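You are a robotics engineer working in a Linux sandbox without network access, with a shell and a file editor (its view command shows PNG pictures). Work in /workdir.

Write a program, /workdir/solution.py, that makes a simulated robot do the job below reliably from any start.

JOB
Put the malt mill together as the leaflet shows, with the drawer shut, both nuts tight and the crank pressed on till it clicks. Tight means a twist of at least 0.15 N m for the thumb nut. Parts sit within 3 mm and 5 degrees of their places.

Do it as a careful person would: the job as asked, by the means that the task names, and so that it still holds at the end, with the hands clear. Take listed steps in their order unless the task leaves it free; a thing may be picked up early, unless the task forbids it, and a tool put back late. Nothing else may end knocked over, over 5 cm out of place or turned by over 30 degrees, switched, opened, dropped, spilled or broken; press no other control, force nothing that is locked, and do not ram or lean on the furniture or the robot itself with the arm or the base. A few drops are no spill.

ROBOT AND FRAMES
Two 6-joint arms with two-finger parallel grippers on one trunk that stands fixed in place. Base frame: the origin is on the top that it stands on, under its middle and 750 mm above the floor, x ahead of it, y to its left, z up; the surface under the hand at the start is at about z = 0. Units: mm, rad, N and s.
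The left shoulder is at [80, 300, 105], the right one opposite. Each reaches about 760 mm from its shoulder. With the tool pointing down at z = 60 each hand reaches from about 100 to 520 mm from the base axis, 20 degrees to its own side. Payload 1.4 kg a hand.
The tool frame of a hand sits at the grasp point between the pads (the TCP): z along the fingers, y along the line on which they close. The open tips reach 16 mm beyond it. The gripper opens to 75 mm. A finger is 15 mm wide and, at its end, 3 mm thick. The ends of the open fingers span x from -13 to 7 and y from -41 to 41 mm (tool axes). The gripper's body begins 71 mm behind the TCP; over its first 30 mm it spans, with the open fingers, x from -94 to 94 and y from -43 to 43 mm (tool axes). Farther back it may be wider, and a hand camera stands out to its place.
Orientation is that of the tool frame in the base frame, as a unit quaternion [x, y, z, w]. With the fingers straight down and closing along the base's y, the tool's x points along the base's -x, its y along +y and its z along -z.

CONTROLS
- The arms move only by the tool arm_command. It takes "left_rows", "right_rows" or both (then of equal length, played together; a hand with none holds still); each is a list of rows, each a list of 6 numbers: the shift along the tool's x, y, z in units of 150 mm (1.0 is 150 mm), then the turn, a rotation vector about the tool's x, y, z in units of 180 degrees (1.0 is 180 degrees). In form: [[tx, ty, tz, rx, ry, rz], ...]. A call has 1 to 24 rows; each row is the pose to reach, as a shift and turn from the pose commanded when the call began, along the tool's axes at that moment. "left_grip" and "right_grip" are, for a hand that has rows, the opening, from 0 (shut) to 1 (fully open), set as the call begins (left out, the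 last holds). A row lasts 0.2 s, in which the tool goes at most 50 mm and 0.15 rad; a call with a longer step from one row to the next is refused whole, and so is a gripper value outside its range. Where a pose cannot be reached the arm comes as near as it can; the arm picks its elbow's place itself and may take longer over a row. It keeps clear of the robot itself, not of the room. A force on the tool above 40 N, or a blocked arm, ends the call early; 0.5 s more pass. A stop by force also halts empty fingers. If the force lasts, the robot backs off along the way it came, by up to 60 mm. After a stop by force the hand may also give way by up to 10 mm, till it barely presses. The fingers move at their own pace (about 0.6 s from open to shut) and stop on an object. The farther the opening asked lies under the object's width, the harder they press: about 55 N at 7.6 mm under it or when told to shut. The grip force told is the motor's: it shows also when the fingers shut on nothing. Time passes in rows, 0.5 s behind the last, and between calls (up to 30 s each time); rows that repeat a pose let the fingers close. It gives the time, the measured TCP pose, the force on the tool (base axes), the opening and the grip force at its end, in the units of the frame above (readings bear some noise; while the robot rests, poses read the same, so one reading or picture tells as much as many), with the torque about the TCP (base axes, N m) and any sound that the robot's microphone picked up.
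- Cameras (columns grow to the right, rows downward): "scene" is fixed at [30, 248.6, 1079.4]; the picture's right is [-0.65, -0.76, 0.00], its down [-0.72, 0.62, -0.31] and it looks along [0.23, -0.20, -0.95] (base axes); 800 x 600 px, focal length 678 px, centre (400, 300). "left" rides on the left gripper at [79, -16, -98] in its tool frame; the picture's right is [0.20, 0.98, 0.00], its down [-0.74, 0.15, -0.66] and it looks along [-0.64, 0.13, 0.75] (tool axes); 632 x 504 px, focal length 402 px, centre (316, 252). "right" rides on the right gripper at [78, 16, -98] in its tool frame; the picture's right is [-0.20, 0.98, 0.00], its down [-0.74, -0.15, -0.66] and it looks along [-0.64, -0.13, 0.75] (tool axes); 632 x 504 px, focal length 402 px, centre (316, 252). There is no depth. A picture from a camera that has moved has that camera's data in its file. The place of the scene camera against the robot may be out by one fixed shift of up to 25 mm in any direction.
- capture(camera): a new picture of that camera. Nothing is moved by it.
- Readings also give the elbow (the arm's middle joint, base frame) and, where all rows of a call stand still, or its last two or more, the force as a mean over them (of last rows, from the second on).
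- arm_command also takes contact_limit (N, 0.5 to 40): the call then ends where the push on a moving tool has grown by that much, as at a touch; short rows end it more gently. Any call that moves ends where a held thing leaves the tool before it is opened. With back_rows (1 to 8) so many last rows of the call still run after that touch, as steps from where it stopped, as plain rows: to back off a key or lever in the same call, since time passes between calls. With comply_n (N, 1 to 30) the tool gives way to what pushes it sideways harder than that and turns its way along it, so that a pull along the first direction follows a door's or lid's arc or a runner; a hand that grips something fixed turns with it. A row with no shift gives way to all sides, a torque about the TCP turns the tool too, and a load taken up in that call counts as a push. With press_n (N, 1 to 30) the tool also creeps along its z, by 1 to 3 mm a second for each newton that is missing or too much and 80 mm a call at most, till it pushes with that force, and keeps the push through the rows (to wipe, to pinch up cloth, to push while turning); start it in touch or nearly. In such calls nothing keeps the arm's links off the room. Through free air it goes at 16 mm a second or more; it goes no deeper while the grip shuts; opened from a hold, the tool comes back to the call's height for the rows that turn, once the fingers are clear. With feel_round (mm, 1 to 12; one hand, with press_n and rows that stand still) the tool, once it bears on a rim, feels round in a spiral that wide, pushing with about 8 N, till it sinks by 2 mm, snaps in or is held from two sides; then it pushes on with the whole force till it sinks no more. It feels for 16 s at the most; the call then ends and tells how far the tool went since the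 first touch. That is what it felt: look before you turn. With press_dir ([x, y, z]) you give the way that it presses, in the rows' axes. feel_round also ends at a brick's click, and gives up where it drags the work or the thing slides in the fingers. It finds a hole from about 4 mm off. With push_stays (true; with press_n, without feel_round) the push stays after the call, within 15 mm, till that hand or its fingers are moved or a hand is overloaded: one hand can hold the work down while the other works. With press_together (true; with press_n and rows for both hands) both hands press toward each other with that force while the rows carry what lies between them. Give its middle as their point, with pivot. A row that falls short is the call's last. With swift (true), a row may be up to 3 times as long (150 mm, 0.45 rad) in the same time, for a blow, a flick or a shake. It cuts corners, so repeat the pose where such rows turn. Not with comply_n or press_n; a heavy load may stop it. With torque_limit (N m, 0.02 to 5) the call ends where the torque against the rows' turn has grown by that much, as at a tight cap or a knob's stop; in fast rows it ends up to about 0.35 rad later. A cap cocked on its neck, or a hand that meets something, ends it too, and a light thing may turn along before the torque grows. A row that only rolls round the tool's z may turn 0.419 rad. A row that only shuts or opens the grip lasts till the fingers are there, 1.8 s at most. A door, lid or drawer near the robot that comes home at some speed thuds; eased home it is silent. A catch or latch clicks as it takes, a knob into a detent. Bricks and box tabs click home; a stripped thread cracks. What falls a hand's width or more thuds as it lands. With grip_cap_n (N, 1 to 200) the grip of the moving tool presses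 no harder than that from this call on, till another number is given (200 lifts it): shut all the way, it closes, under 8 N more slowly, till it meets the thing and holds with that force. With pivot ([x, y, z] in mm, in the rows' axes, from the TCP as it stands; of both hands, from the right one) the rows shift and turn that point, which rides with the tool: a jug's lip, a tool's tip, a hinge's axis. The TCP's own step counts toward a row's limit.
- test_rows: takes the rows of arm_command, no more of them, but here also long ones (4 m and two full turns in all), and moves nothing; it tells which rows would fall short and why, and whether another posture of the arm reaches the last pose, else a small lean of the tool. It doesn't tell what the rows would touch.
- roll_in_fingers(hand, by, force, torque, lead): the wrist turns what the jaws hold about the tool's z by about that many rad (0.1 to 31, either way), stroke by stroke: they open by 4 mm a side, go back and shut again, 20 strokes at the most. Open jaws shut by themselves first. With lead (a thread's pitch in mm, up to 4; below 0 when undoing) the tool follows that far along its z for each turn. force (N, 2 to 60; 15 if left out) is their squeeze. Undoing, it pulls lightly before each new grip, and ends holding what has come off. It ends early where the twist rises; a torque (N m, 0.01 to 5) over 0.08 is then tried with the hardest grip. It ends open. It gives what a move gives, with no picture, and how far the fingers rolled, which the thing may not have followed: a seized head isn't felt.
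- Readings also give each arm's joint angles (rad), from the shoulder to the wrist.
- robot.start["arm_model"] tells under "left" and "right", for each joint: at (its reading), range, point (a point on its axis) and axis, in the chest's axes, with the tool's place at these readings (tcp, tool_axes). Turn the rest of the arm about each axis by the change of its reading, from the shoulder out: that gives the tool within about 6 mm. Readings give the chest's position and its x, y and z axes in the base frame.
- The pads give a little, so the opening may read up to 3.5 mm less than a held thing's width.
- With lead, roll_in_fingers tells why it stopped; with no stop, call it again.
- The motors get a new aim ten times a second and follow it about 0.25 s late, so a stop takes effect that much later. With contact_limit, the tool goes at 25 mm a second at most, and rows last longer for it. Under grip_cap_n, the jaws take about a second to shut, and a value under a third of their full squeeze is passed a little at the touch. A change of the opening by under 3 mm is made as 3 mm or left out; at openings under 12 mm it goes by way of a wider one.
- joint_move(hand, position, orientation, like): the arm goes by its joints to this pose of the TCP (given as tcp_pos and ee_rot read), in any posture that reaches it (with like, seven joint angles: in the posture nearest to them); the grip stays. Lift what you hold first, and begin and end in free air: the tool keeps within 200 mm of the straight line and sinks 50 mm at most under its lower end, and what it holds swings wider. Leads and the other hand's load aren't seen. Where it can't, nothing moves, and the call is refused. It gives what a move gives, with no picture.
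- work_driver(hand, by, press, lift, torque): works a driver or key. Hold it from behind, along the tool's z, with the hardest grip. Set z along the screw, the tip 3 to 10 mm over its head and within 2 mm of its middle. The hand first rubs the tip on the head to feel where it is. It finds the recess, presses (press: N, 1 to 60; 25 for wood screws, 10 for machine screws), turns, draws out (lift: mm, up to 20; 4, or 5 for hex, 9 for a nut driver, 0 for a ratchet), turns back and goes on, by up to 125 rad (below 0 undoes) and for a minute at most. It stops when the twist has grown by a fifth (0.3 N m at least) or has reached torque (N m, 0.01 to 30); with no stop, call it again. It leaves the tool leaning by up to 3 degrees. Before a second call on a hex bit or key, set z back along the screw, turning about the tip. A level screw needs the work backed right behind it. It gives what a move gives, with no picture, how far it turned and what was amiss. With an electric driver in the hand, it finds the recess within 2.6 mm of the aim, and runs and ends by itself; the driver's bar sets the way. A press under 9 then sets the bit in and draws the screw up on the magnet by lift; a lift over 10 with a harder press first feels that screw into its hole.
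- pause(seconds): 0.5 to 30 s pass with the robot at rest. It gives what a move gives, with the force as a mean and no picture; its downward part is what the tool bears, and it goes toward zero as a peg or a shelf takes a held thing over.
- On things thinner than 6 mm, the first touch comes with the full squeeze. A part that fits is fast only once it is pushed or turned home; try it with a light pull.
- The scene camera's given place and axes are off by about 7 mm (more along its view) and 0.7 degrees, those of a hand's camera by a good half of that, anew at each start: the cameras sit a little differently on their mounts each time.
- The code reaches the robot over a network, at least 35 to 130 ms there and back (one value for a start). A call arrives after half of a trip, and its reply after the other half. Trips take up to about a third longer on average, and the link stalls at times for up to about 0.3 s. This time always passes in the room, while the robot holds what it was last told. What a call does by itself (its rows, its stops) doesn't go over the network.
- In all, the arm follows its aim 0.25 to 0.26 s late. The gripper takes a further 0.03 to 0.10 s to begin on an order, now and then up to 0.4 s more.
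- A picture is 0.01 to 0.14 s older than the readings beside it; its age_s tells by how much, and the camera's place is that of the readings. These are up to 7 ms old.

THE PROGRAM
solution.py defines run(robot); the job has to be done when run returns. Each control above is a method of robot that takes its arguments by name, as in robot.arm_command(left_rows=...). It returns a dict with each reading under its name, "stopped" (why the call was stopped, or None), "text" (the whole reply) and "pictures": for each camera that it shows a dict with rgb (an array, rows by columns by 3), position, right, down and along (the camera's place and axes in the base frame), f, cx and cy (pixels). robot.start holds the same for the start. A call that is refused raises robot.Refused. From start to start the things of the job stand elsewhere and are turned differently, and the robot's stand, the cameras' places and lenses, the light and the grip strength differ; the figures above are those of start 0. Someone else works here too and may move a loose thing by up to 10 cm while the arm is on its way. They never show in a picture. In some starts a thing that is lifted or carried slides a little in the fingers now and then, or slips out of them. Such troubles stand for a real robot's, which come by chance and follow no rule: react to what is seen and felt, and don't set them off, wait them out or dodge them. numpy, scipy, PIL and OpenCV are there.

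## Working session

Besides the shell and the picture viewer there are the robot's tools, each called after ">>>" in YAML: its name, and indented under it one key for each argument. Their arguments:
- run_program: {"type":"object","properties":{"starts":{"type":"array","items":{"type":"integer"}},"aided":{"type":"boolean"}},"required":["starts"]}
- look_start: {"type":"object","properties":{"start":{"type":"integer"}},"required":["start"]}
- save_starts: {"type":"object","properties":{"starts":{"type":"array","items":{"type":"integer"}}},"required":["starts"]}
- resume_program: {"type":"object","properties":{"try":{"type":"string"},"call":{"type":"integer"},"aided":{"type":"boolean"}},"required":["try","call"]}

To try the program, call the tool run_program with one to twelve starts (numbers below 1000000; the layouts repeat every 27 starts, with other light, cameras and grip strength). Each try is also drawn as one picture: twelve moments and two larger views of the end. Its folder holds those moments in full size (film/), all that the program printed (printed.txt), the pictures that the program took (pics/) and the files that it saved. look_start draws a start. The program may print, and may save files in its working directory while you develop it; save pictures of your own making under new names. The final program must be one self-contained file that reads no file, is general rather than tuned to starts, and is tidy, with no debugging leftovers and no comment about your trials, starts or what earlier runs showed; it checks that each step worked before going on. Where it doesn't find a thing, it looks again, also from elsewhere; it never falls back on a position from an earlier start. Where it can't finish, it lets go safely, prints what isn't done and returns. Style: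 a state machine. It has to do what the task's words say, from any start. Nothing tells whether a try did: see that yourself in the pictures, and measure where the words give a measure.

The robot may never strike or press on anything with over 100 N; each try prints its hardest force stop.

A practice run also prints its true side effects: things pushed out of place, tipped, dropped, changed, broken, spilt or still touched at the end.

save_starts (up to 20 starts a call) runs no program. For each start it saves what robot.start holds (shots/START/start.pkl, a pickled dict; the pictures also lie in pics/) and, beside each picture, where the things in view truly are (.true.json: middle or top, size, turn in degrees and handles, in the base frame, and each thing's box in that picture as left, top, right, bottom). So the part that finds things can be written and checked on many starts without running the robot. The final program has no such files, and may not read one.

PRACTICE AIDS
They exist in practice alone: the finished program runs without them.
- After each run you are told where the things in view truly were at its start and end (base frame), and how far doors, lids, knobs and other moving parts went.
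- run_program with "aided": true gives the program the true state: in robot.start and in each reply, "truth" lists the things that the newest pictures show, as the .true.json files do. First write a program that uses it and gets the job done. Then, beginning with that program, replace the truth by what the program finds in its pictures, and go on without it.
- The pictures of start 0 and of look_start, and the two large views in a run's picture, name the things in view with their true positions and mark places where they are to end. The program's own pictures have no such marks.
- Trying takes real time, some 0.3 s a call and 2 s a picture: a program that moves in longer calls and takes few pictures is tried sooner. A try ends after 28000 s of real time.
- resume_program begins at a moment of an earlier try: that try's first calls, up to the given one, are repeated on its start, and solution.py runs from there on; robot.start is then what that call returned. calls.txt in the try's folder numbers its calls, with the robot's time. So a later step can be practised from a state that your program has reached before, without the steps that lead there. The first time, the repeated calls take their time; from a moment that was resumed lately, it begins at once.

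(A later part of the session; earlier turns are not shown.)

```bash
cd /workdir; cat src/50_motion.py
```

```text
# --------------------------------------------------------------------------------------- motion

FAR = 40          # clearances beyond this are not worked out
FREE = 10         # the clearance kept in free air
JOINT_SPARE = 0.03


class Hand:
    """One arm with its gripper and camera."""

    def __init__(self, world, name):
        self.world, self.name, self.side = world, name, SIDES[name]
        self.model = ArmModel(world.belief, self.side, np.zeros(6))
        self.take_readings(world.robot.start)
        self.told_mount = inv(self.told_pose) @ told_camera(world.robot.start["pictures"][name])
        self.camera = Thing(world.belief, name + " camera", None, self.model, self.told_mount, spread((2.7, 2.7, 5), 0.3 * DEG))
        self.lens = Lens(world.robot.start["pictures"][name])
        self.load, self.pinch, self.aim, self.spring, self.stopped = None, None, self.q, np.zeros(6), None

    @property
    def pose(self):
        return self.model.pose

    @property
    def other(self):
        return next(hand for hand in self.world.hands if hand is not self)

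    @property
    def lag(self):
        """How far the TCP trails its aim."""
        return (links(self.side, self.q + self.spring)[-1] - links(self.side, self.q)[-1])[:3, 3]

    def take_readings(self, reply):
        self.told_pose = links(self.side, np.delete(reply[self.name + "_joint angles"], 2))[-1]
        self.told_pose[:3, 3] = reply[self.name + "_tcp_pos"]
        self.q = joints_for(self.side, self.told_pose)
        self.model.set_joints(self.q)
        self.opening = reply[self.name + "_gripper_width"]
        self.force = np.array(reply.get(self.name + "_mean force", reply[self.name + "_contact_force"]))
        self.torque = np.array(reply[self.name + "_ft_torque"])

    # ---- what is in the way

    def balls(self, q, opening=None):
        """Centres and radii of balls that cover the arm; those far from the fingertips have some to spare."""
        chain = self.model.links(q)
        hand = hand_balls(self.side, round(self.opening if opening is None else opening))
        arm = np.stack([apply(chain[link], np.array(point)) for link, point, _ in ARM_BALLS], -2)
        radii = np.r_[hand[:, 3] + np.clip(-0.06 * hand[:, 2], 0, 5), [radius + 5 for _, _, radius in ARM_BALLS]]
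        return np.concatenate([apply(chain[-1], hand[:, :3]), arm], -2), radii

    def clearance(self, q, opening=None, ignore=(), extra=()):
        """The least gap between the arm, at each of the postures q, and anything else."""
        centres, radii = self.balls(q, opening)
        solids = self.world.obstacles(ignore=[*ignore, self.load]) + list(extra)
        room = least_gap(centres, radii, solids)
        outer, upper = slice(0, -len(ARM_BALLS)), slice(-len(ARM_BALLS), 5 - len(ARM_BALLS))
        big = radii > 8
        room = np.minimum(room, least_gap(centres[:, outer], radii[outer], [(FIXTURES, np.eye(4))]))
        room = np.minimum(room, ball_gap(centres[:, outer][:, big[outer]], radii[outer][big[outer]], centres[:, upper], radii[upper]))
        if self.other not in ignore:
            theirs, their_radii = self.other.balls(self.other.q[None])
            mine, those = big | (np.arange(len(radii)) % 7 == 0), (their_radii > 8) | (np.arange(len(their_radii)) % 7 == 0)
            room = np.minimum(room, ball_gap(centres[:, mine], radii[mine], theirs[:, those], their_radii[those]) - 25)
        return room

    def load_clearance(self, q, ignore=()):
        if not self.load:
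            return np.full(len(q), FAR)
        points = apply(self.model.tool(q) @ self.load.local, self.load.shape.skin)
        solids = self.world.obstacles(ignore=[*ignore, self.load]) + [(FIXTURES, np.eye(4))]
        theirs, their_radii = self.other.balls(self.other.q[None])
        room = ball_gap(points[:, ::9], 0, theirs[:, their_radii > 8], their_radii[their_radii > 8])
        return np.minimum(room, least_gap(points, np.zeros(points.shape[1]), solids))

    def room(self, q):
        return np.minimum(self.clearance(q), self.load_clearance(q))

    def raised(self, q, height):
        """A posture near q that has the TCP about that much higher."""
        nudges = np.eye(6)[:3] * 0.01
        slope = (links(self.side, q + nudges)[-1] - links(self.side, q)[-1])[:, :3, 3]
        return q + np.linalg.solve(slope @ slope.T + 0.1 * np.eye(3), slope @ Z * height) @ nudges

    def route(self, goal):
        """Postures that lead to `goal` through free air: a straight way if there is one, else two random trees."""
        start = self.q
        ends = np.array([start, goal])
        end_room = np.minimum(self.room(ends) - 2.5, FREE)

        def free(a, b):
            steps = np.linspace(a, b, int(np.abs(b - a) @ (45, 45, 35, 25, 20, 12)) + 2)
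            need = np.minimum(FREE, (end_room + 40 * norm(steps[:, None] - ends)).min(1))
            return all((self.room(steps[k::3]) >= need[k::3]).all() for k in range(min(3, len(steps))))

        if free(start, goal):
            return [goal]
        trees = [[(start, None)], [(goal, None)]]
        for k in range(500):
            tree, other = trees[k % 2], trees[1 - k % 2]
            if k < 12 or k % 8 < 2:
                near = tree[-1]
                aim = self.raised(near[0], 30)
            else:
                aim = start + (goal - start) * RANDOM.uniform() + (0, -0.25, -0.1, -0.1, 0, 0) + RANDOM.normal(size=6) * (0.15 + k / 500)
                near = min(tree, key=lambda node: norm(node[0] - aim))
                aim = near[0] + (aim - near[0]) * min(1, RANDOM.uniform(0.1, 0.8) / norm(aim - near[0]))
            aim = np.clip(aim, JOINT_LOW + JOINT_SPARE, JOINT_HIGH - JOINT_SPARE)
            if not free(near[0], aim):
                continue
            tree.append((aim, near))
            meet = min(other, key=lambda node: norm(node[0] - aim))
            if free(aim, meet[0]):
                halves = [[], []]
                for half, node in zip(halves, (tree[-1], meet) if k % 2 == 0 else (meet, tree[-1])):
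                    while node:
                        half.append(node[0])
                        node = node[1]
                rest, way = halves[0][::-1] + halves[1], []
                while len(rest) > 1:
                    rest = rest[next((j for j in range(len(rest) - 1, 1, -1) if free(rest[0], rest[j])), 1):]
                    way.append(rest[0])
                return way
        raise NoWay(f"the {self.name} arm finds no free way")

    # ---- moving

    def play(self, postures, springs=None, opening=None, **options):
        """Sends the postures as rows.  Returns whether they ran to their end.

        The soft joints trail `self.aim`: by some sag, and by `self.spring`, which has built up since it was last
        set to nought.  Each posture is aimed beyond by as much, or else by the sag and its own one of the `springs`.
        """
        aims, sag = postures + (self.spring if springs is None else springs), self.aim - self.q - self.spring
        for part in np.split(aims, range(24, len(aims), 24)):
            rows = log(inv(links(self.side, self.aim)[-1]) @ links(self.side, part + sag)[-1])
            options[self.name + "_rows"] = (rows / np.repeat([150, PI], 3)).tolist()
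            if opening is not None:
                options[self.name + "_grip"] = float(np.clip(opening / FULL_OPENING, 0, 1))
            try:
                reply = self.world.robot.arm_command(**options)
            except self.world.robot.Refused as refusal:
                raise Setback(f"a move was refused: {refusal}")
            for hand in self.world.hands:
                hand.take_readings(reply)
            self.aim, self.spring, self.stopped = part[-1] + sag, part[-1] - self.q, reply["stopped"]
            for hand in self.world.hands:      # the robot may have taken its aim back to where the arm is
                if self.stopped or f"{hand.name} hand out of reach" in reply["text"]:
                    hand.aim, hand.spring = hand.q, np.zeros(6)
            self.world.hear(reply)
            if self.stopped:
                return False
        return True

    def follow(self, postures, pace=1.0, **options):
        """Moves through the postures, easing in and out; at pace 1 the tool goes 35 mm a row."""
        dense = np.vstack([np.linspace(a, b, int(norm(b - a) * 100) + 2) for a, b in itertools.pairwise([self.q, *postures])])
        tools = links(self.side, dense)[-1]
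        far, turn = gap(tools[:-1], tools[1:])
        gone = np.r_[0, np.cumsum(np.maximum(far / 35, turn / 0.11) / pace)]
        rows = int(gone[-1] * 1.15 + 1.7)
        shares = np.arange(1, rows + 1) / rows
        marks = gone[-1] * (shares - 0.14 * np.sin(2 * PI * shares) / (2 * PI))
        return self.play(np.stack([np.interp(marks, gone, column) for column in dense.T], -1), **options)

    def exert(self, tools, force, torque=np.zeros(3)):
        """Moves through the true poses `tools`, after changing the push that it feels to this force and torque."""
        q, now = self.model.solve(tools), self.q
        if joint_room(q).min() < -0.03:
            raise Setback(f"the {self.name} arm cannot reach along its line")
        self.spring = sprung(self.side, now, -self.force, -self.torque)
        springs = sprung(self.side, q, force, torque)
        extra = int(np.abs(springs[0] - self.spring).max() / 0.03)
        return self.play(np.vstack([np.tile(now, (extra, 1)), q]), np.vstack([np.linspace(self.spring, springs[0], extra + 1)[1:], springs]))

    def bear(self, force, point):
        """Adds this force, as if applied at the point, to its push."""
        q, more = self.q, sprung(self.side, self.q, force, np.cross(point - self.pose[:3, 3], force) / 1000)
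        return self.play(np.tile(q, (3, 1)), self.spring + np.outer([0.5, 1, 1], more))

    def relax(self, share=1.0):
        """Takes back this share of the push that it has built up."""
        springs = np.linspace(self.spring, (1 - share) * self.spring, int(np.abs(self.spring).max() / 0.03) + 2)[1:]
        self.play(np.tile(self.q, (len(springs), 1)), springs)

    def travel(self, goal):
        """Goes through free air to the posture `goal`."""
        if joint_room(goal) < -0.01:
            raise Setback(f"the {self.name} arm cannot reach where it is to go")
        for attempt in range(3):
            self.spring = np.zeros(6)
            done = self.follow(self.route(goal), 0.75 if self.load else 1.0)
            if TRACE: dev_travel(self, goal)
            if done and np.abs(self.q - goal).max() < (5 if attempt else 3) * DEG:
                return
            if not done and "left the tool" not in self.stopped:
                break
        raise Setback(f"the {self.name} arm was held up on its way")

    def line(self, target, speed=15, **options):
        """Takes the tool straight to the true pose `target`, at `speed` mm a row."""
        far, turn = gap(self.pose, target)
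        postures = self.model.solve(between(self.pose, target, np.linspace(0, 1, int(far / 5 + turn / 0.03) + 2)[1:]))
        if joint_room(postures).min() < -0.01:
            raise Setback(f"the {self.name} arm cannot reach along its line")
        return self.follow(postures, speed / 35, **options)

    def withdraw(self, tool, distance):
        """Draws the fingers straight back from the pose `tool`; what the arm cannot do of that, it goes up instead."""
        postures = self.model.solve(tool @ back(np.linspace(0, distance, 9)[1:]))
        postures = [self.q, *postures[np.cumprod(joint_room(postures) > -0.01) > 0]]
        self.follow([*postures, self.raised(postures[-1], distance * (9 - len(postures)) / 8)], 0.25)

    def settle(self, target, within=0.4, tries=4):
        """Corrects for the joints' lag till the tool rests at `target`."""
        for _ in range(tries):
            far, turn = gap(self.pose, target)
            if far + 40 * turn < within or not self.line(target):
                break

    def grip(self, opening, force=200):
        for _ in range(3):
            if abs(opening - self.opening) < 1.5 or self.play(np.tile(self.q, (2, 1)), opening=opening, grip_cap_n=force):
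                break

    # ---- looking

    def snap(self):
        picture = self.world.robot.capture(camera=self.name)["pictures"][self.name]
        self.q = joints_for(self.side, told_camera(picture) @ inv(self.told_mount))
        self.model.set_joints(self.q)
        return View(self, picture["rgb"], self.q, self.opening)

    def viewpoints(self, targets, distances, flattest, count):
        """Up to `count` free postures from which the camera looks at one of the targets."""
        n = 25 * count
        down = np.arccos(RANDOM.uniform(np.cos(flattest), 1, n))
        sight = apply(about(Z, RANDOM.uniform(0, 2 * PI, n)) @ about(Y, down), -Z)
        across = unit(np.cross(sight, RANDOM.normal(size=(n, 3))))
        eye = RANDOM.choice(targets, n) - sight * RANDOM.uniform(*distances, (n, 1))
        cameras = from_axes(across, np.cross(sight, across), sight, eye) @ about(X, RANDOM.uniform(-20, -8, n) * DEG)
        q = self.model.solve(cameras @ inv(self.camera.local))
        q = q[(joint_room(q) > 0.1) & (np.abs(q[:, 4] - PI / 2) < 1.2)][:count]
        return q[self.room(q) > FREE + 8] if len(q) else q

    def shows(self, q, points, solids):
        """For each posture and point, whether the camera would see the point."""
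        cameras = self.model.tool(q) @ self.camera.local
        free = self.lens.free_of([(gripper(round(self.opening)), inv(self.camera.local))])
        shown = self.lens.read(free, self.lens.pixels(apply(inv(cameras), points)))
        for row, eye in zip(shown, cameras[:, :3, 3]):
            for shape, T in solids:
                near = np.nonzero(row & (norm(np.cross(unit(points - eye), apply(T, shape.middle) - eye)) < shape.radius))[0]
                if len(near):
                    row[near] = ~shape.hides(apply(inv(T), eye), apply(inv(T), points[near]))
        return shown


def least_gap(centres, radii, solids):
    """For each row of balls, the least gap to the table and to the solids, given as (shape, pose)."""
    room = np.minimum((centres[..., 2] - radii).min(-1), FAR)
    low, high = centres.min(1) - radii.max(), centres.max(1) + radii.max()
    for shape, T in solids:
        corners = apply(T, shape.corners)
        rows = np.nonzero(((low < corners.max(0) + FAR) & (high > corners.min(0) - FAR)).all(1))[0]
        local = apply(inv(T), centres[rows])
        beyond = np.maximum(shape.low - local, local - shape.high).max(-1) - radii
        row, ball = np.nonzero(beyond < room[rows, None])
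        if len(row):
            np.minimum.at(room, rows[row], shape.heights(local[row, ball]).min(1) - radii[ball])
    return room


def ball_gap(centres, radii, others, other_radii):
    square = (centres ** 2).sum(-1)[..., None] + (others ** 2).sum(-1)[:, None] - 2 * centres @ np.swapaxes(others, 1, 2)
    return (np.sqrt(np.maximum(square, 0)) - np.reshape(radii, (-1, 1)) - other_radii).min((1, 2))
```

```bash
cd /workdir; cat src/60_world.py
```

```text
# ---------------------------------------------------------------------------------------- world

UNEXPLORED = Shape([box((100, 700), (-650, 650), (0, 70), PAPER), box((160, 700), (-220, 220), (0, 160), PAPER),
                    box((250, 700), (-420, 420), (0, 160), PAPER),
                    hull([(x, y, z) for x, z in ((440, 0), (570, 275), (800, 275), (800, 0)) for y in (-420, 420)], PAPER)], step=100)
TABLE_SPOTS = np.array([(x, y, 20) for x in range(140, 541, 40) for y in range(-600, 601, 40)], float)
TABLE_LOW, TABLE_HIGH = (100, -600), (560, 600)
FLATNESS = np.diag([0, 0, 1 / 0.3, 1 / (0.05 * DEG), 1 / (0.05 * DEG), 0]) ** 2
GOOD_FIT, SURE_FIT = 0.3, 0.45
TRACE = None
SURPRISE = 40     # a match farther than this from the belief (chi squared) is taken for a false one
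NUDGED, SLID = spread(4, 5 * DEG), spread((4, 4, 0), (0, 0, 4 * DEG))
PARKED = np.array([-0.25, -0.45, 1.45, 1.25, PI / 2, 0])
MODEL_DOUBT = spread(0.25, 0.15 * DEG)
SIZE_DOUBT = 0.2  # how far a model's size may be off, which shows as an error in depth


class World:
    """The robot and all it knows of the things on the table."""

    def __init__(self, robot):
        self.robot, self.belief = robot, Belief()
        self.hands = [Hand(self, name) for name in SIDES]
        self.things = []
        self.frame, self.leaflet = self.add("frame", FRAME), self.add("leaflet", LEAFLET)
        self.drawer, self.lid, self.hopper = self.add("drawer", DRAWER), self.add("lid", LID), self.add("hopper", HOPPER)
        self.boards = [self.add("roller board", ROLLER_BOARD), self.add("hopper board", HOPPER_BOARD)]
        self.rollers = [self.add("drive roller", DRIVE_ROLLER), self.add("short roller", SHORT_ROLLER)]
        self.crank = self.add("crank", CRANK)
        self.caps = [self.add(f"cap {k}", CAP) for k in (1, 2)]
        self.nuts = [self.add(f"nut {k}", NUT) for k in (1, 2)]
        self.standing, self.scenery, self.fitted = [self.frame, *self.boards], [self.leaflet, *self.boards], []
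        self.explored, self.sounds, self.mirages, self.unknown = False, "", [], []

    def add(self, name, shape):
        self.things.append(Thing(self.belief, name, shape))
        return self.things[-1]

    def hear(self, reply):
        self.sounds += str(reply.get("heard", ""))
        for hand in self.hands:
            thing = hand.load
            if thing and hand.opening < 0.4 * hand.pinch.width:
                hand.load = None
                thing.lose()
                raise Setback(f"the {thing.name} slipped out of the fingers")

    def solids(self, but=None):
        return [(thing.shape, thing.pose) for thing in self.things if thing.known and thing is not but]

    @property
    def mill(self):
        """The frame and all that has been put on it."""
        return [thing for thing in self.things if thing.rides_on(self.frame)]

    def obstacles(self, ignore=()):
        known = [(thing.shape, thing.pose) for thing in self.things if thing.known and thing not in ignore]
        return known + [(shape, np.eye(4)) for shape in self.unknown]

    @contextlib.contextmanager
    def wary(self, space):
        """For a while, keeps the arms out of a space where things may be that have not been seen."""
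        self.unknown = [space]
        try:
            yield
        finally:
            self.unknown = []

    def match(self, views, shape, guess, J, solids, shift=0):
        """Fits a shape near the guess, whose doubt is that of J @ the belief's errors."""
        cov = shape.moves @ (self.belief.cov(J) + MODEL_DOUBT + shift) @ shape.moves
        to_middle = adjoint(pose(-apply(guess, shape.middle)) @ guess)
        loose = to_middle @ cov @ to_middle.T
        slack = np.sqrt(np.diag(loose) @ np.repeat([1, shape.radius ** 2 / 3], 3))
        starts = [guess] if slack < 2.5 else search(shape, guess[None], loose, views, 0.4 * slack, keep=1 + int(slack > 10))
        depth = np.r_[apply(inv(guess), views[0].camera[:3, 3]) - shape.middle, 0, 0, 0] * SIZE_DOUBT / shape.radius
        fit = max((Fit(shape, start, guess, cov, views, solids, MODEL_DOUBT + np.outer(depth, depth)) for start in starts),
                  key=lambda fit: fit.quality)
        fit.slack, fit.off = slack, log(inv(guess) @ fit.pose)
        if fit.amount:
            off = log(inv(guess) @ fit.pose)
            if off @ np.linalg.solve(cov + np.linalg.inv(fit.information + np.linalg.inv(spread(100, 1))), off) > SURPRISE:
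                fit.quality = 0
        return fit

    def take_in(self, fit, guess, J):
        self.belief.learn(J, fit.information, fit.pull + fit.information @ log(inv(guess) @ fit.pose))

    def measure(self, view, thing, least=GOOD_FIT, shift=None):
        """Matches the thing to the view, where it is believed to be or else within `shift` (a covariance) of that.

        A good match goes into the belief.
        """
        view.hand.model.set_joints(view.q)
        view.place()
        J = thing.seen_from(view.hand.camera)[1]
        solids = self.solids(but=thing) + view.intruders
        fit = self.match([view], thing.shape, thing.pose, J, solids)
        if shift is not None and fit.quality < SURE_FIT:
            wider = self.match([view], thing.shape, thing.pose, J, solids, shift)
            if wider.quality > max(fit.quality + 0.1, least) and wider.amount > 8 + 0.55 * thing.shape.radius:
                thing.doubt(shift)
                fit = wider
        fit.good = fit.amount > 12 and fit.quality > least * np.clip(0.4 + 4.7 / fit.amount ** 0.5, 0.7, 1)
        thing.denied = fit.amount > 30 and fit.quality < 0.1
        if fit.good:
            self.take_in(fit, thing.pose, J)
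            view.place()
        if TRACE: TRACE(view, thing, fit)
        return fit

    def look(self, hand, *things, shift=None):
        """Takes a picture and measures the things in it, which may have been nudged; returns those that were made out."""
        view = hand.snap()
        view.intruders = [(gripper(round(hand.other.opening)), hand.other.pose)]
        usual = [SLID if thing in self.standing else None if thing in self.fitted else NUDGED for thing in things]
        return [thing for thing, nudge in zip(things, usual) if self.measure(view, thing, shift=nudge if shift is None else shift).good]

    def candidates(self, thing, views, low, high, loose=None):
        """The best fits of a thing that lies loose between the table's points `low` and `high`."""
        shape, step, solids = thing.shape, 3 + 0.16 * thing.shape.radius, self.solids(but=thing)
        places = np.array(list(itertools.product(*(np.arange(a, b + step, step) for a, b in zip(low, high)), [0 if thing in self.standing else 7])))
        places = places[np.abs(places[:, 1]) < TABLE_HIGH[1] + 20 - 0.6 * shape.radius]
        for view in views:      # the boards' holders look like a nut, but bear other parts
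            view.overlook([(other, T) for other, T in solids if shape is NUT or other.materials[0] != BOARD])
        seeds = []
        for up in shape.ups:
            rests = shape.resting(up, 1.3 * step)
            hearts = places + apply(rests[0], shape.pieces[0].mean(0))
            hints = sum(view.colour_scores(shape.materials[0], hearts, step / 2) for view in views)
            chosen = np.argsort(-hints)[:min(2000, 20000 // len(rests) // len(shape.ups))]
            seeds.append((pose(places[chosen, None]) @ rests).reshape(-1, 4, 4))
        seeds, fits = np.concatenate(seeds), []
        if loose is None:
            lift, tip = (2, 0.01) if thing in self.standing else (8, min(0.2, 14 / shape.radius))
            loose = spread((step, step, lift), (tip, tip, step / shape.radius))

        def try_out(starts):
            fits.extend(rough_fit(shape, T, views, solids) for T in starts if not sunk(shape, T, solids))
            fits.sort(key=lambda fit: -self.credit(thing, fit))

        def near(poses):
            return norm(apply(seeds, shape.middle)[:, None, :2] - apply(poses, shape.middle)[:, :2]).min(1) < 10 + 0.55 * shape.radius

        if shape.spin is X and self.boards[0].known:
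            try_out(search(shape, T[None], loose / 4, views, 0.2 * step)[0] for T in self.boards[0].pose @ CRADLES)
        fresh = np.ones(len(seeds), bool)
        for _ in range(3):
            peaks = search(shape, seeds[fresh], loose, views, 0.55 * step, keep=5)
            try_out(peaks)
            fresh &= ~near(peaks)
            if fresh.sum() < 50 or fits and self.credit(thing, fits[0]) > SURE_FIT:
                break
        if fits and len(shape.ups) > 1 and near(fits[0].pose[None]).any():
            try_out(search(shape, seeds[near(fits[0].pose[None])], loose, views, 0.4 * step, keep=4))
        if fits and shape.spin is None:
            middle = apply(fits[0].pose, shape.middle)
            try_out(search(shape, T[None], loose / 4, views, 0.2 * step)[0] for T in pose(middle) @ QUARTER_TURNS[1:] @ pose(-middle) @ fits[0].pose)
        return fits

    def credit(self, thing, fit):
        """A fit's merit, less for each time that such a thing was looked for there in vain."""
        middle = apply(fit.pose, thing.shape.middle)
        return fit.merit * 0.75 ** sum(shape is thing.shape and norm(spot - middle) < 8 for shape, spot in self.mirages)

    def miss(self, thing):
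        """The thing is not where it was believed to be."""
        self.mirages.append((thing.shape, thing.middle))
        thing.lose()
        raise Setback(f"the {thing.name} is not where it was")

    def adopt(self, thing, fit):
        """Takes the fit as the thing's pose, which is then only as sure as the camera that saw it best."""
        view = fit.views[0]
        view.hand.model.set_joints(view.q)
        thing.put(inv(view.camera) @ fit.pose, spread(1.5, 1.5 / thing.shape.radius), view.hand.camera)
        self.leave(thing)
        view.hand.model.set_joints(view.hand.q)

    def leave(self, thing):
        """From now on the thing stays where it is on the table; if it is one that stands flat, that is a measurement."""
        before = self.belief.P
        for _ in range(3 if thing in self.standing else 0):
            self.belief.P = before.copy()
            flat = levelled(pose((0, 0, -thing.pose[2, 3])) @ thing.pose)
            self.belief.learn(thing.jacobian(), FLATNESS, FLATNESS @ log(inv(thing.pose) @ flat))
        thing.attach(None)

    def find(self, thing, views, low=TABLE_LOW, high=TABLE_HIGH, least=0.35):
        """Searches the views for a thing, between the table's points `low` and `high`.  Returns whether it was found."""
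        thing.put(None, 0)
        if thing in self.rollers and not any(roller.known for roller in self.rollers):
            self.find_rollers(views, low, high, 0.75 * least)
        else:
            self.find_one(thing, views, low, high, least * (0.4 if thing in self.scenery else 1))
        return thing.known

    def find_one(self, thing, views, low, high, least):
        fits = self.candidates(thing, views, low, high)
        if TRACE: dev_found(self, thing, fits)
        if fits and thing.last_spot is None:
            thing.last_spot = apply(fits[0].pose, thing.shape.middle)
        if fits and self.credit(thing, fits[0]) > least:
            self.adopt(thing, fits[0])

    def find_rollers(self, views, *bounds):
        """The short roller's model fits both; the drive roller is the one on which the long shaft fits best."""
        drive, short = self.rollers
        drive.shape = SHORT_ROLLER
        for roller in self.rollers:
            self.find_one(roller, views, *bounds)
        drive.shape = DRIVE_ROLLER
        if not (drive.known and short.known):
            for roller in self.rollers:
                roller.lose()
            return
        others = [(shape, T) for shape, T in self.solids() if shape.spin is not X]
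        plain = [rough_fit(SHORT_ROLLER, roller.pose, views, others) for roller in self.rollers]
        long = [(rough_fit(DRIVE_ROLLER, plain[k].pose @ turn, views, others), k) for k in (0, 1) for turn in HALF_TURN]
        fit, k = max(long, key=lambda option: option[0].quality / max(plain[option[1]].quality, 0.1))
        self.adopt(drive, fit)
        self.adopt(short, plain[1 - k])

    def share_seen(self, view, thing):
        return view.unhidden(apply(thing.pose, thing.shape.spots[::8]), view.blockers([])).mean()

    def calibrate(self, views, things, rounds):
        """Measures the things in all views, the clearest matches first; each round is (least share in sight, least quality)."""
        done = []
        for share, least in rounds:
            for view, thing in itertools.product(views, things):
                if thing.known and (view, thing) not in done and self.share_seen(view, thing) > share:
                    if self.measure(view, thing, least).good:
                        done.append((view, thing))
        for view in views:
            view.place()
        for hand in self.hands:
            hand.model.set_joints(hand.q)
        return done

    def first_sight(self, views):
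        """Finds the frame while the arms are still far from calibrated, in whichever single view shows it best."""
        middle = TABLE_SPOTS[np.abs(TABLE_SPOTS[:, 1]) < 250] + 80 * Z
        best = sorted(views, key=lambda view: -np.maximum(view.colour_scores(GREEN, middle, 6), 0).sum())[:4]
        fits = [fit for view in best for fit in self.candidates(self.frame, [view], (200, -260), (500, 260), spread(20, (0.06, 0.06, 0.15)))]
        fit = max(fits, key=lambda fit: fit.merit * min(fit.amount, 200), default=None)
        if fit and fit.quality > 0.35:
            self.adopt(self.frame, fit)
        return self.frame.known

    def face_frame(self, views):
        """The frame looks much the same from behind; this settles which side is its front."""
        front, back = (rough_fit(FRAME, T, views, self.solids(but=self.frame)) for T in self.frame.pose @ HALF_TURN)
        if back.quality > front.quality:
            self.frame.relabel(HALF_TURN[1])
        return abs(back.quality - front.quality)

    def learn_mount(self, views):
        """The open fingers, the same in all of a camera's pictures, show how it sits."""
        hand = views[0].hand
        J = -adjoint(hand.camera.local) @ np.eye(len(self.belief.P))[hand.camera.at]
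        fit = self.match([View(hand, view.rgb, hand.q, None) for view in views], OPEN_FINGERS, hand.pose, J, [])
        if fit.quality > GOOD_FIT / 2:
            self.take_in(fit, hand.pose, J)
        return fit

    def rise(self, hand):
        """Lifts the fingertips straight up from where they start, leaning the tool only as far as the reach asks."""
        start = hand.pose
        lean = unit(np.cross(start[:3, 3] - LINK_ENDS[0] * (1, hand.side, 1), Z))
        postures = []
        for height in np.linspace(start[2, 3], 230, 8)[1:]:
            tools = pose(np.r_[start[:2, 3], height], np.multiply.outer(np.arange(0, 60) * DEG, lean)) @ pose(-start[:3, 3]) @ start
            q = hand.model.solve(tools)
            postures.append(q[np.argmax(joint_room(q) > 0.08)])
        hand.follow(postures, 0.6)

    def tour(self, hand, spots, count, earlier=(), distances=(250, 480)):
        """Takes `count` pictures that, with the earlier ones, show the spots several times, from near and from above."""
        def worth_of(cameras):
            sight = spots - cameras[..., None, :3, 3]
            return np.clip(-400 * sight[..., 2] / norm(sight) ** 2, 0, 1) ** 2

        wanted, stops = np.ones(len(spots)), []
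        for view in earlier:
            wanted *= 1 - 0.7 * worth_of(view.camera) * view.unhidden(spots, view.blockers(self.solids()))
        q = hand.viewpoints(RANDOM.choice(spots, 200, p=wanted / wanted.sum()), distances, 50 * DEG, 500)
        worth = worth_of(hand.model.tool(q) @ hand.camera.local) * hand.shows(q, spots, self.solids())
        for _ in range(count if len(q) else 0):
            best = np.argmax(worth @ wanted)
            stops.append(q[best])
            wanted *= 1 - 0.7 * worth[best]
            worth *= np.minimum(norm(q - q[best]), 1)[:, None]
        views = []
        while stops:
            with contextlib.suppress(NoWay):
                hand.travel(stops.pop(np.argmin(norm(np.array(stops) - hand.q))))
                views.append(hand.snap())
        return views

    def relocate(self, thing):
        """Searches for a thing round where it was last, then farther and farther off."""
        thing.lose()
        if thing.last_spot is None:
            thing.last_spot = np.array([300, 0, 0])
        views, height = [], np.ptp(thing.shape.corners[:, 2]) + 45
        for reach, count, least in ((130, 3, 0.35), (260, 4, 0.33), (1200, 8, 0.25)):
            spots = TABLE_SPOTS[norm(TABLE_SPOTS[:, :2] - thing.last_spot[:2]) < reach + thing.shape.radius / 2]
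            fresh = []
            for hand in self.hands:
                own = spots[spots[:, 1] * hand.side > -130]
                if not hand.load and len(own) > 0.5 * len(spots):
                    with self.wary(Shape([box((100, 650), (-650, 650), (0, height), PAPER)], step=100)):
                        self.park(hand.other)
                        hand.grip(FULL_OPENING)
                        fresh += self.tour(hand, own, count, views + fresh, (200 + thing.shape.radius, 330 + thing.shape.radius))
            self.calibrate(fresh, self.standing, [(0.2, 0.35)])
            views += fresh
            if fresh and self.find(thing, views, spots[:, :2].min(0) - 20, spots[:, :2].max(0) + 20, least):
                return
        raise Setback(f"the {thing.name} is not found")

    def observe(self, hand, things, spot, avoid=(), away_from=()):
        """Brings the free hand's camera to where it sees the spot best, across the given lines of sight, and measures the things.

        `avoid` are postures that the other arm is about to take.
        """
        hand.grip(FULL_OPENING)
        q, avoid = hand.viewpoints([spot], (150, 330), 70 * DEG, 600), np.array([hand.other.q, *avoid])
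        if not len(q):
            return []
        theirs, radii = hand.other.balls(avoid)
        theirs, radii = theirs[:, radii > 8].reshape(1, -1, 3), np.tile(radii[radii > 8], len(avoid))
        mine, my_radii = hand.balls(q)
        q = q[ball_gap(mine[:, ::3], my_radii[::3], theirs, radii) > 50]
        if not len(q):
            return []
        solids = self.solids() + [(gripper(round(hand.other.opening)), hand.other.pose)]
        sight = spot - (hand.model.tool(q) @ hand.camera.local)[:, :3, 3]
        worth = np.min([norm(np.cross(unit(sight), line)) for line in away_from] + [np.ones(len(q))], 0) / norm(sight)
        for thing in things:
            points = apply(thing.pose, thing.shape.spots + 1.5 * thing.shape.spot_faces)
            nearest = np.argsort(norm(points - spot))
            worth *= np.sqrt(hand.shows(q, points[nearest[:120:4]], solids).mean(1) * hand.shows(q, points[nearest[::16]], solids).mean(1))
        worth *= np.exp(-0.1 * norm(q - hand.q))
        for best in np.argsort(-worth)[:3]:
            with contextlib.suppress(NoWay):
                hand.travel(q[best])
                return self.look(hand, *things)
        return []

    def park(self, hand):
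        if norm(hand.q - PARKED) > 0.1:
            hand.travel(PARKED)


def sunk(shape, T, solids):
    """Whether a shape at T would be deep in the table or in one of the solids."""
    points = apply(T, shape.spots[::4] - shape.spot_faces[::4])
    inside = np.any([other.heights(apply(inv(at), points)).min(1) < 0 for other, at in solids], 0)
    return np.mean(inside | (points[:, 2] < -4)) > 0.35


def rough_fit(shape, T, views, solids):
    return Fit(shape, T, T, spread(3, 3 / shape.radius), views, solids, spread(1.2, 0.3 * DEG))
```

```bash
cd /workdir; cat src/70_grasps.py src/75_floor.py
```

```text
# --------------------------------------------------------------------------------------- grasps

class Pinch:
    """One way to take a shape: at any of the points, closing along any of the axes on `width` mm.

    The fingers open by `spare` mm a side to come and by 2 mm a side to go.
    """

    def __init__(self, shape, points, axes, width, cost=0.0, spare=8, depths=(3, 8)):
        self.shape, self.points, self.axes, self.depths = shape, points, axes, depths
        self.width, self.cost = width, cost
        self.wide, self.loose, self.shut = width + 2 * spare, max(width + 4, 12), width - 2

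    def tools(self):
        """The tool's poses in the shape's axes at which only the pads touch it."""
        tools = []
        for point, axis, sign in itertools.product(self.points, self.axes, (1, -1)):
            first = unit(np.cross(axis, Y if abs(axis[2]) > 0.9 else Z))
            turned = from_axes(np.cross(sign * axis, first), sign * axis, first, point) @ about(Y, np.arange(0, 360, 7.5) * DEG)
            tools += [turned @ back(depth) for depth in self.depths]
        tools = np.concatenate(tools)
        for opening, distance, need in ((self.width + 1.5, 0, 0.2), (self.loose, 12, 1), (self.wide, 0, 2), (self.wide, 25, 2)):
            for side in SIDES.values():
                balls = hand_balls(side, round(opening))
                centres = apply(tools @ back(distance), balls[:, :3])
                tools = tools[least_gap(centres + 1000 * Z, balls[:, 3], [(self.shape, pose(1000 * Z))]) > need]
        return tools


class Poke:
    """One way to push a shape: with the tips of the shut fingers on the point, along `way`."""
    wide = loose = shut = 0
    STAND_OFF = 6

    def __init__(self, shape, point, way):
        fingers = SIGHTS[SIGHTS @ way > 0.2]
        first = unit(np.cross(fingers, (1, 2, 3)))
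        tools = (from_axes(first, np.cross(fingers, first), fingers, point)[:, None] @ about(Z, np.arange(12) * PI / 6)).reshape(-1, 4, 4)
        tips = apply(tools, hand_balls(1, 0)[:12, :3]) - point - 16 * tools[:, None, :3, 2]
        first_tip = tips[np.arange(len(tips)), (tips @ way).argmax(1)]
        tools = pose(-0.5 * first_tip - (0.5 * first_tip @ way + self.STAND_OFF)[:, None] * way) @ tools @ back(16)
        balls = hand_balls(1, 0)
        room = least_gap(apply(tools, balls[:, :3]) + 1000 * Z, balls[:, 3], [(shape, pose(1000 * Z))])
        self.tools = tools[room > self.STAND_OFF - 0.5]
        self.cost = 2 * (1 - self.tools[:, :3, 2] @ way)


POKES = {DRAWER: [Poke(DRAWER, np.array([0, -81.3, 27.1]), Y)], FRAME: [Poke(FRAME, np.array([-64, -12, 104]), X)],
         CAP: [Poke(CAP, np.array([0, y, 12.1]), -Z) for y in (-12, 12)]}
PINCHES = {
    FRAME: [Pinch(FRAME, [(x, y, 68) for x in range(-24, 25, 6) for y in (-45.5, 45.5)], [Y], 30, cost, spare=6, depths=[depth])
            for depth, cost in ((7, 0), (10, 1), (13, 5))],
    DRAWER: [Pinch(DRAWER, [(x, -54.2, 44) for x in (-15, 0, 15)], [Y], 7.9, depths=[3]),
             Pinch(DRAWER, [(x, y, 41) for x in (-67.7, 67.7) for y in (-35, -20)], [X], 4.8, 0.3, depths=[3])],
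    **{shape: [Pinch(shape, [(x, 0, 0)], apply(about(X, np.arange(-2, 3) * PI / 12), Y), 31.8, abs(x) / 30, spare=6, depths=(7, 11))
               for x in (-14, 0, 14)]
       for shape in (SHORT_ROLLER, DRIVE_ROLLER)},
    CAP: [Pinch(CAP, [(0, y, 6) for y in (-12, 12)], [X], 22, depths=(8, 11, 13)),
          Pinch(CAP, [(0, y, 6) for y in (-30, 30)], [X], 22, 0.5, depths=(8, 11, 13)),
          Pinch(CAP, [(0, y, 6) for y in (-34, 34)], [Z], 12.1, 1.0, spare=6, depths=(6, 10)),
          Pinch(CAP, [(0, 0, -11)], [Y], 43, 1.0, spare=6, depths=(9, 12))],
    NUT: [Pinch(NUT, [(0, 0, 2.4)], apply(about(Z, np.arange(12) * PI / 12), X), 21, depths=(8, 11)),
          Pinch(NUT, [(0, 0, 0)], [Z], 15, 0.5, spare=6, depths=[11])],
    CRANK: [Pinch(CRANK, [(16.3, 0, -24)], [X], 6.6, spare=5, depths=(7, 10)),
            Pinch(CRANK, [(16.3, 0, -40)], [X], 6.6, 0.5, spare=5, depths=(7, 10)),
            Pinch(CRANK, [(42, 0, -73.2)], [Z], 22, 1.5)],
    HOPPER: [Pinch(HOPPER, [(x, y, 134) for x in (-58.3, 58.3) for y in (-15, 0, 15)], [X], 3.3, depths=[7]),
             Pinch(HOPPER, [(x, y, 134) for x in (-15, 0, 15) for y in (-58.3, 58.3)], [Y], 3.3, depths=[7])],
    LID: [Pinch(LID, [(0, 0, 25.3)], apply(about(Z, np.arange(12) * PI / 12), X), 22.8, depths=(5, 9))],
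}


class Seat:
    """Where a thing is to go: any of the `poses` on `base` (None for the table), at their costs.

    It comes in straight from the shift `way`, and may be let go short of home by any of `shorts` mm.
    `detours` are further poses, in its own axes at home, through which the hand must be able to take it;
    `lean` is the most that the tool may lean there.
    """

    def __init__(self, base, poses, way, shorts=(0,), costs=0, detours=(), lean=PI):
        self.base, self.poses, self.shorts, self.lean = base, np.reshape(poses, (-1, 4, 4)), np.array(shorts, float), lean
        self.length, self.out = norm(np.array(way, float)), unit(np.array(way, float))
        self.costs, self.detours = np.broadcast_to(costs, len(self.poses)), np.reshape(detours, (-1, 4, 4))

    @property
    def way_in(self):
        return -(self.base.pose[:3, :3] @ self.out if self.base else self.out)

    def along(self, homes, distances):
        """The thing's poses on the table when it is that far from home."""
        poses = pose(np.multiply.outer(distances, self.out)) @ homes
        return self.base.pose @ poses if self.base else poses


Move = collections.namedtuple("Move", "cost hand pinch grasp home short")
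NO_MOVE = Move(np.inf, *[None] * 5)
APPROACH, LIFT, RETREAT = 50, 35, 30
REGRASP_COST, NO_WAY = 3, 50


def cheapest(moves):
    return min(moves, key=lambda move: move.cost, default=NO_MOVE)


def strain(hand, tools):
    """A cost for each row of tool poses, from their lean and the joints' room, and the postures."""
    q = hand.model.solve(tools)
    room = joint_room(q).min(-1)
    lean = np.arccos(np.clip(-tools[..., 0, 2, 2], -1, 1))
    reach = np.maximum(norm(tools[..., 0, :2, 3] - LINK_ENDS[0, :2] * (1, hand.side)) - 350, 0)
    return np.where(room > JOINT_SPARE, 0.6 * lean ** 2 + reach / 300 + 0.06 / np.maximum(room, JOINT_SPARE), np.inf), q


def crowding(hand, q, opening, ignore, need):
    """A cost for each row of postures, from how near the hand comes to other things."""
    room = hand.clearance(q.reshape(-1, 6), opening, [*ignore, hand.other]).reshape(q.shape[:-1]).min(-1)
    return np.where(room > need, 2 / np.clip(room, 0.8, 8), np.inf)


def approach_path(tools):
    return np.stack([tools, tools @ back(15), tools @ back(APPROACH), pose(LIFT * Z) @ tools], -3)


def pick_costs(hand, thing, pinch, tools, need=1.2):
    """What it costs to take the thing with the tool at each of these poses."""
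    costs, q = strain(hand, approach_path(tools))
    for postures, opening in ((q[:, :3], pinch.wide), (q[:, :1], pinch.shut)):
        rows = np.isfinite(costs)
        if rows.any():
            costs[rows] += crowding(hand, postures[rows], opening, [thing], need) / 2
    return costs


def placings(hand, thing, pinch, grasps, costs, seat, slack=0.0, need=0.8):
    """For each grasp, which costs `costs` to begin with, the cheapest Move that ends at the seat.

    Moves that would cost `slack` more than the best one are passed over.
    """
    homes, shorts = (a.ravel() for a in np.meshgrid(np.arange(len(seat.poses)), seat.shorts))
    distances = shorts[:, None] + np.outer(seat.length - shorts, [0, 0.25, 0.6, 1])
    path = np.concatenate([seat.along(seat.poses[homes, None], distances), seat.along(seat.poses[homes, None], 0) @ seat.detours], 1)
    fixed = seat.costs[homes] + 4 * (shorts - shorts.min()) / seat.length
    if seat.base:
        points = apply(path, thing.shape.skin[::3]).reshape(len(path), -1, 3)
        fixed[least_gap(points, np.zeros(points.shape[1]), hand.world.obstacles([thing, *hand.world.mill])) < 0] = np.inf
    tools = path @ grasps[:, None, None]
    more, q = strain(hand, np.concatenate([tools, tools[:, :, :1] @ back(RETREAT)], 2))
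    least = np.where(-tools[:, :, 0, 2, 2] >= np.cos(seat.lean), costs[:, None] + more + fixed, np.inf)
    order = np.argsort(least, axis=None)[:min(np.isfinite(least).sum(), 2400)]
    total = np.full(least.shape, np.inf)
    for k in range(0, len(order), 80):
        g, t = np.unravel_index(order[k:k + 80], least.shape)
        if least[g[0], t[0]] + 0.5 > total.min() + slack:
            break
        total[g, t] = least[g, t] + (crowding(hand, q[g, t], pinch.loose, [thing], need) + crowding(hand, q[g, t, :1], pinch.shut, [thing], need)) / 2
    return [Move(row[t], hand, pinch, grasp, seat.poses[homes[t]], shorts[t]) for row, t, grasp in zip(total, total.argmin(1), grasps)]


def plan(hands, thing, seat, ways=PINCHES):
    """The cheapest way to take the thing to the seat in one grasp; its cost is inf if there is none."""
    best = NO_MOVE
    for pinch, hand in itertools.product(ways[thing.shape], hands):
        costs = pick_costs(hand, thing, pinch, thing.pose @ pinch.tools) + pinch.cost
        rows = costs < best.cost - 0.5
        if rows.any():
            best = cheapest([best, *placings(hand, thing, pinch, pinch.tools[rows], costs[rows], seat)])
    return best


def plan_held(hand, seat):
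    """The cheapest way to the seat for what the hand holds."""
    return placings(hand, hand.load, hand.pinch, inv(hand.load.local)[None], np.zeros(1), seat, need=-0.7)[0]


def stopovers(hands, thing, rests, seat):
    """A seat of poses at which to put the thing down, each costed by the rest of the way from there, in one or two more grasps.

    `rests` has a row of poses for each side that the thing can lie on.
    """
    # A nut may be let go tipped, which lets the hand turn it farther over; it then drops flat.
    tips = np.array([0, -1, 1] if thing.shape is NUT else [0])
    rests = rests @ about(Y, 18 * DEG * tips)[:, None, None]
    lowest = apply(rests, thing.shape.corners)[..., 2].min(-1)
    rests[..., 2, 3] += lowest[0] - lowest
    taking, placing = [], []
    for pinch, hand in itertools.product(PINCHES[thing.shape], hands):
        balls = hand_balls(hand.side, round(pinch.wide))
        tools = pinch.tools if thing.shape is not NUT else pinch.tools[np.abs(pinch.tools[:, 1:3, 1]).max(1) > 0.999]
        costs = np.full((*rests.shape[:3], len(tools)), np.inf)
        for k in np.ndindex(rests.shape[:2]):
            room = least_gap(apply(pose(-lowest[0, k[1], 0] * Z) @ rests[k][0] @ tools, balls[:, :3]), balls[:, 3], [])
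            costs[k][:, room > 1.5] = strain(hand, approach_path(rests[k][:, None] @ tools[room > 1.5]))[0] + 2 / np.minimum(room[room > 1.5], 8)
        rows = np.isfinite(costs).any((0, 1, 2))
        if rows.any():
            taking.append(costs[..., rows].reshape(len(tips), -1, rows.sum()) + pinch.cost)
            placing += [move.cost for move in placings(hand, thing, pinch, tools[rows], np.zeros(rows.sum()), seat, slack=2)]
    taking = np.concatenate(taking, 2)
    direct = (taking[0] + placing).min(1)
    onward = np.minimum(direct, (taking[0] + (taking + direct[:, None]).min((0, 1))).min(1) + REGRASP_COST)
    return Seat(None, rests, 25 * Z, costs=np.add.outer(0.5 * np.abs(tips), np.minimum(onward, NO_WAY) + REGRASP_COST).ravel())


Handover = collections.namedtuple("Handover", "cost giving taking place")
NO_HANDOVER = Handover(np.inf, NO_MOVE, NO_MOVE, None)
MEETING_LOW, MEETING_HIGH = (200, -120), (420, 120, 380)
HANDS_APART = 30


def handover(thing, holds, seat):
    """The cheapest way to pass the thing in mid-air from one of the `holds`, Moves of one hand, to the other hand and so to the seat."""
    def few(moves):
        moves = sorted((move for move in moves if np.isfinite(move.cost)), key=lambda move: move.cost)
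        return moves[:40] + moves[40:240:5]

    def hands_at(moves):
        balls = np.array([hand_balls(move.hand.side, round(move.pinch.wide)) for move in moves])
        balls = balls[:, (balls[0, :, 3] > 0) | (np.arange(balls.shape[1]) % 3 == 0)]
        return apply(np.array([move.grasp for move in moves]), balls[..., :3]), balls[0, :, 3]

    holds, best = few(holds), NO_HANDOVER
    takes = holds and few(move for pinch in PINCHES[thing.shape]
                          for move in placings(holds[0].hand.other, thing, pinch, pinch.tools, np.full(len(pinch.tools), pinch.cost), seat, 3))
    if not takes:
        return best
    (centres, radii), theirs = hands_at(holds), hands_at(takes)
    apart = np.array([ball_gap(own[None], radii, *theirs) for own in centres])
    costs = np.add.outer([move.cost for move in holds], [move.cost for move in takes]) + REGRASP_COST
    costs += np.where(apart > HANDS_APART, 10 / np.maximum(apart - HANDS_APART + 5, 5), np.inf)
    places = pose(RANDOM.uniform(MEETING_LOW, MEETING_HIGH, (3000, 3)), Rotation.from_quat(RANDOM.normal(size=(3000, 4))).as_rotvec())
    for k in np.argsort(costs, axis=None)[:20]:
        pair = holds[k // len(takes)], takes[k % len(takes)]
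        if costs.flat[k] + 0.5 > best.cost:
            break
        postures = [move.hand.model.solve(places[:, None] @ move.grasp @ back(np.array([0, APPROACH]))) for move in pair]
        room = np.minimum(*(joint_room(q).min(1) for q in postures))
        rows = np.argsort(-room)[:min((room > 0.1).sum(), 20)]
        if len(rows):
            free = np.minimum(*(move.hand.clearance(q[rows, 0], move.pinch.wide, [thing, move.hand.other]) for move, q in zip(pair, postures)))
            arms = [move.hand.balls(q[rows, 0], move.pinch.wide) for move, q in zip(pair, postures)]
            more = np.where((free > 2 * FREE) & (ball_gap(*arms[0], *arms[1]) > HANDS_APART - 6), 0.1 / room[rows], np.inf)
            best = cheapest([best, Handover(costs.flat[k] + more.min(), *pair, places[rows[more.argmin()]])])
    return best


def plan_handover(hand, thing, seat):
    """The Move with which this hand best picks the thing up for the other to take it on, costed to the seat."""
    best = handover(thing, [Move(cost + pinch.cost, hand, pinch, grasp, None, 0) for pinch in PINCHES[thing.shape]
                            for cost, grasp in zip(pick_costs(hand, thing, pinch, thing.pose @ pinch.tools), pinch.tools)], seat)
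    return best.giving._replace(cost=best.cost)


# ---------------------------------------------------------------------------------------- floor

class Floor:
    """A map of how much room there is round each point of the table; `over_boards`, their plates do not count."""
    CORNER, CELL = np.array([-100, -700]), 2

    def __init__(self, solids, over_boards=False):
        free = np.ones((700, 450), np.uint8)
        for shape, T in solids + [(FIXTURES, np.eye(4))]:
            for points, material in zip(shape.pieces, shape.materials):
                if not (over_boards and material == BOARD):
                    cv2.fillConvexPoly(free, cv2.convexHull(self.cells(apply(T, points))), 0)
        self.distances = self.CELL * cv2.distanceTransform(free, cv2.DIST_L2, 5).T

    def cells(self, points):
        return np.rint((points[..., :2] - self.CORNER) / self.CELL).astype(np.int32)

    def room(self, points):
        return self.distances[*np.moveaxis(np.clip(self.cells(points), 0, np.array(self.distances.shape) - 1), -1, 0)]

    def room_round(self, poses, xs, ys):
        """The room round a rectangle that is given in the axes of each of the poses."""
        grid = np.meshgrid(*(np.linspace(a, b, int((b - a) / 14) + 2) for a, b in (xs, ys)), 0)
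        return functools.reduce(np.minimum, (self.room(apply(poses, point)) for point in np.stack(grid, -1).reshape(-1, 3)))


class Slides:
    """The `stands` to which the frame can be slid from `start`, with the room round each and the cost of the way there."""
    STEP, TURNS = 10, 36
    ARM = 100         # the lever at which the frame's foot rubs on the table

    def __init__(self, solids, start):
        xs, ys = (np.arange((low - at) // self.STEP - 1, (high - at) // self.STEP + 3) * self.STEP
                  for at, low, high in zip(start[:2, 3], np.minimum((130, -250), start[:2, 3]), np.maximum((440, 250), start[:2, 3])))
        x, y, turn = np.meshgrid(xs, ys, np.arange(self.TURNS) * 2 * PI / self.TURNS, indexing="ij")
        self.start, self.changes = start, np.stack([x, y, turn], -1).reshape(-1, 3)
        self.stands = self.moved(self.changes)
        self.floor = Floor(solids)
        self.room = np.minimum(self.floor.room_round(self.stands, (-85, 85), (-62, 60)),
                               Floor(solids, over_boards=True).room_round(self.stands, (-10, 10), (-85, -65)))
        self.first = norm(self.changes).argmin()
        nodes = np.arange(x.size).reshape(x.shape)
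        toll = np.where(self.room >= min(6, self.room[self.first]), 1 + (15 / np.maximum(self.room, 2)) ** 2, np.inf)
        toll[nodes[0]] = toll[nodes[:, 0]] = np.inf
        steps = np.array([step for step in itertools.product((-1, 0, 1), repeat=3) if step > (0, 0, 0)])
        a, b = np.tile(nodes.ravel(), len(steps)), np.concatenate([np.roll(nodes, step, (0, 1, 2)).ravel() for step in steps])
        weights = np.repeat(norm(steps * (self.STEP, self.STEP, self.ARM * 2 * PI / self.TURNS)), x.size) * (toll[a] + toll[b]) / 2
        self.graph = coo_matrix((weights, (a, b)), (x.size, x.size)).tocsr()
        self.costs, self.before = dijkstra(self.graph, False, self.first, True)

    def moved(self, changes):
        here = self.start[:3, 3]
        return pose(here + changes * (1, 1, 0), changes * (0, 0, 1)) @ pose(-here) @ self.start

    def costs_from(self, index):
        return dijkstra(self.graph, False, index)

    def nearest(self, stand):
        far, turn = gap(self.stands, stand)
        return np.argmin(np.where(np.isfinite(self.costs), np.hypot(far, self.ARM * turn), np.inf))

    def path(self, index):
        """The frame's poses on the way to a stand, about 5 mm apart."""
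        nodes = [index]
        while nodes[-1] != self.first:
            nodes.append(self.before[nodes[-1]])
        changes = self.changes[nodes[::-1]]
        changes[:, 2] = np.unwrap(changes[:, 2])
        for _ in range(4):
            changes[1:-1] = (changes[:-2] + 2 * changes[1:-1] + changes[2:]) / 4
        gone = np.r_[0, np.cumsum(norm(np.diff(changes, axis=0) * (1, 1, self.ARM)))]
        marks = np.linspace(0, gone[-1], int(gone[-1] / 5) + 2)
        return self.moved(np.stack([np.interp(marks, gone, column) for column in changes.T], -1))
```

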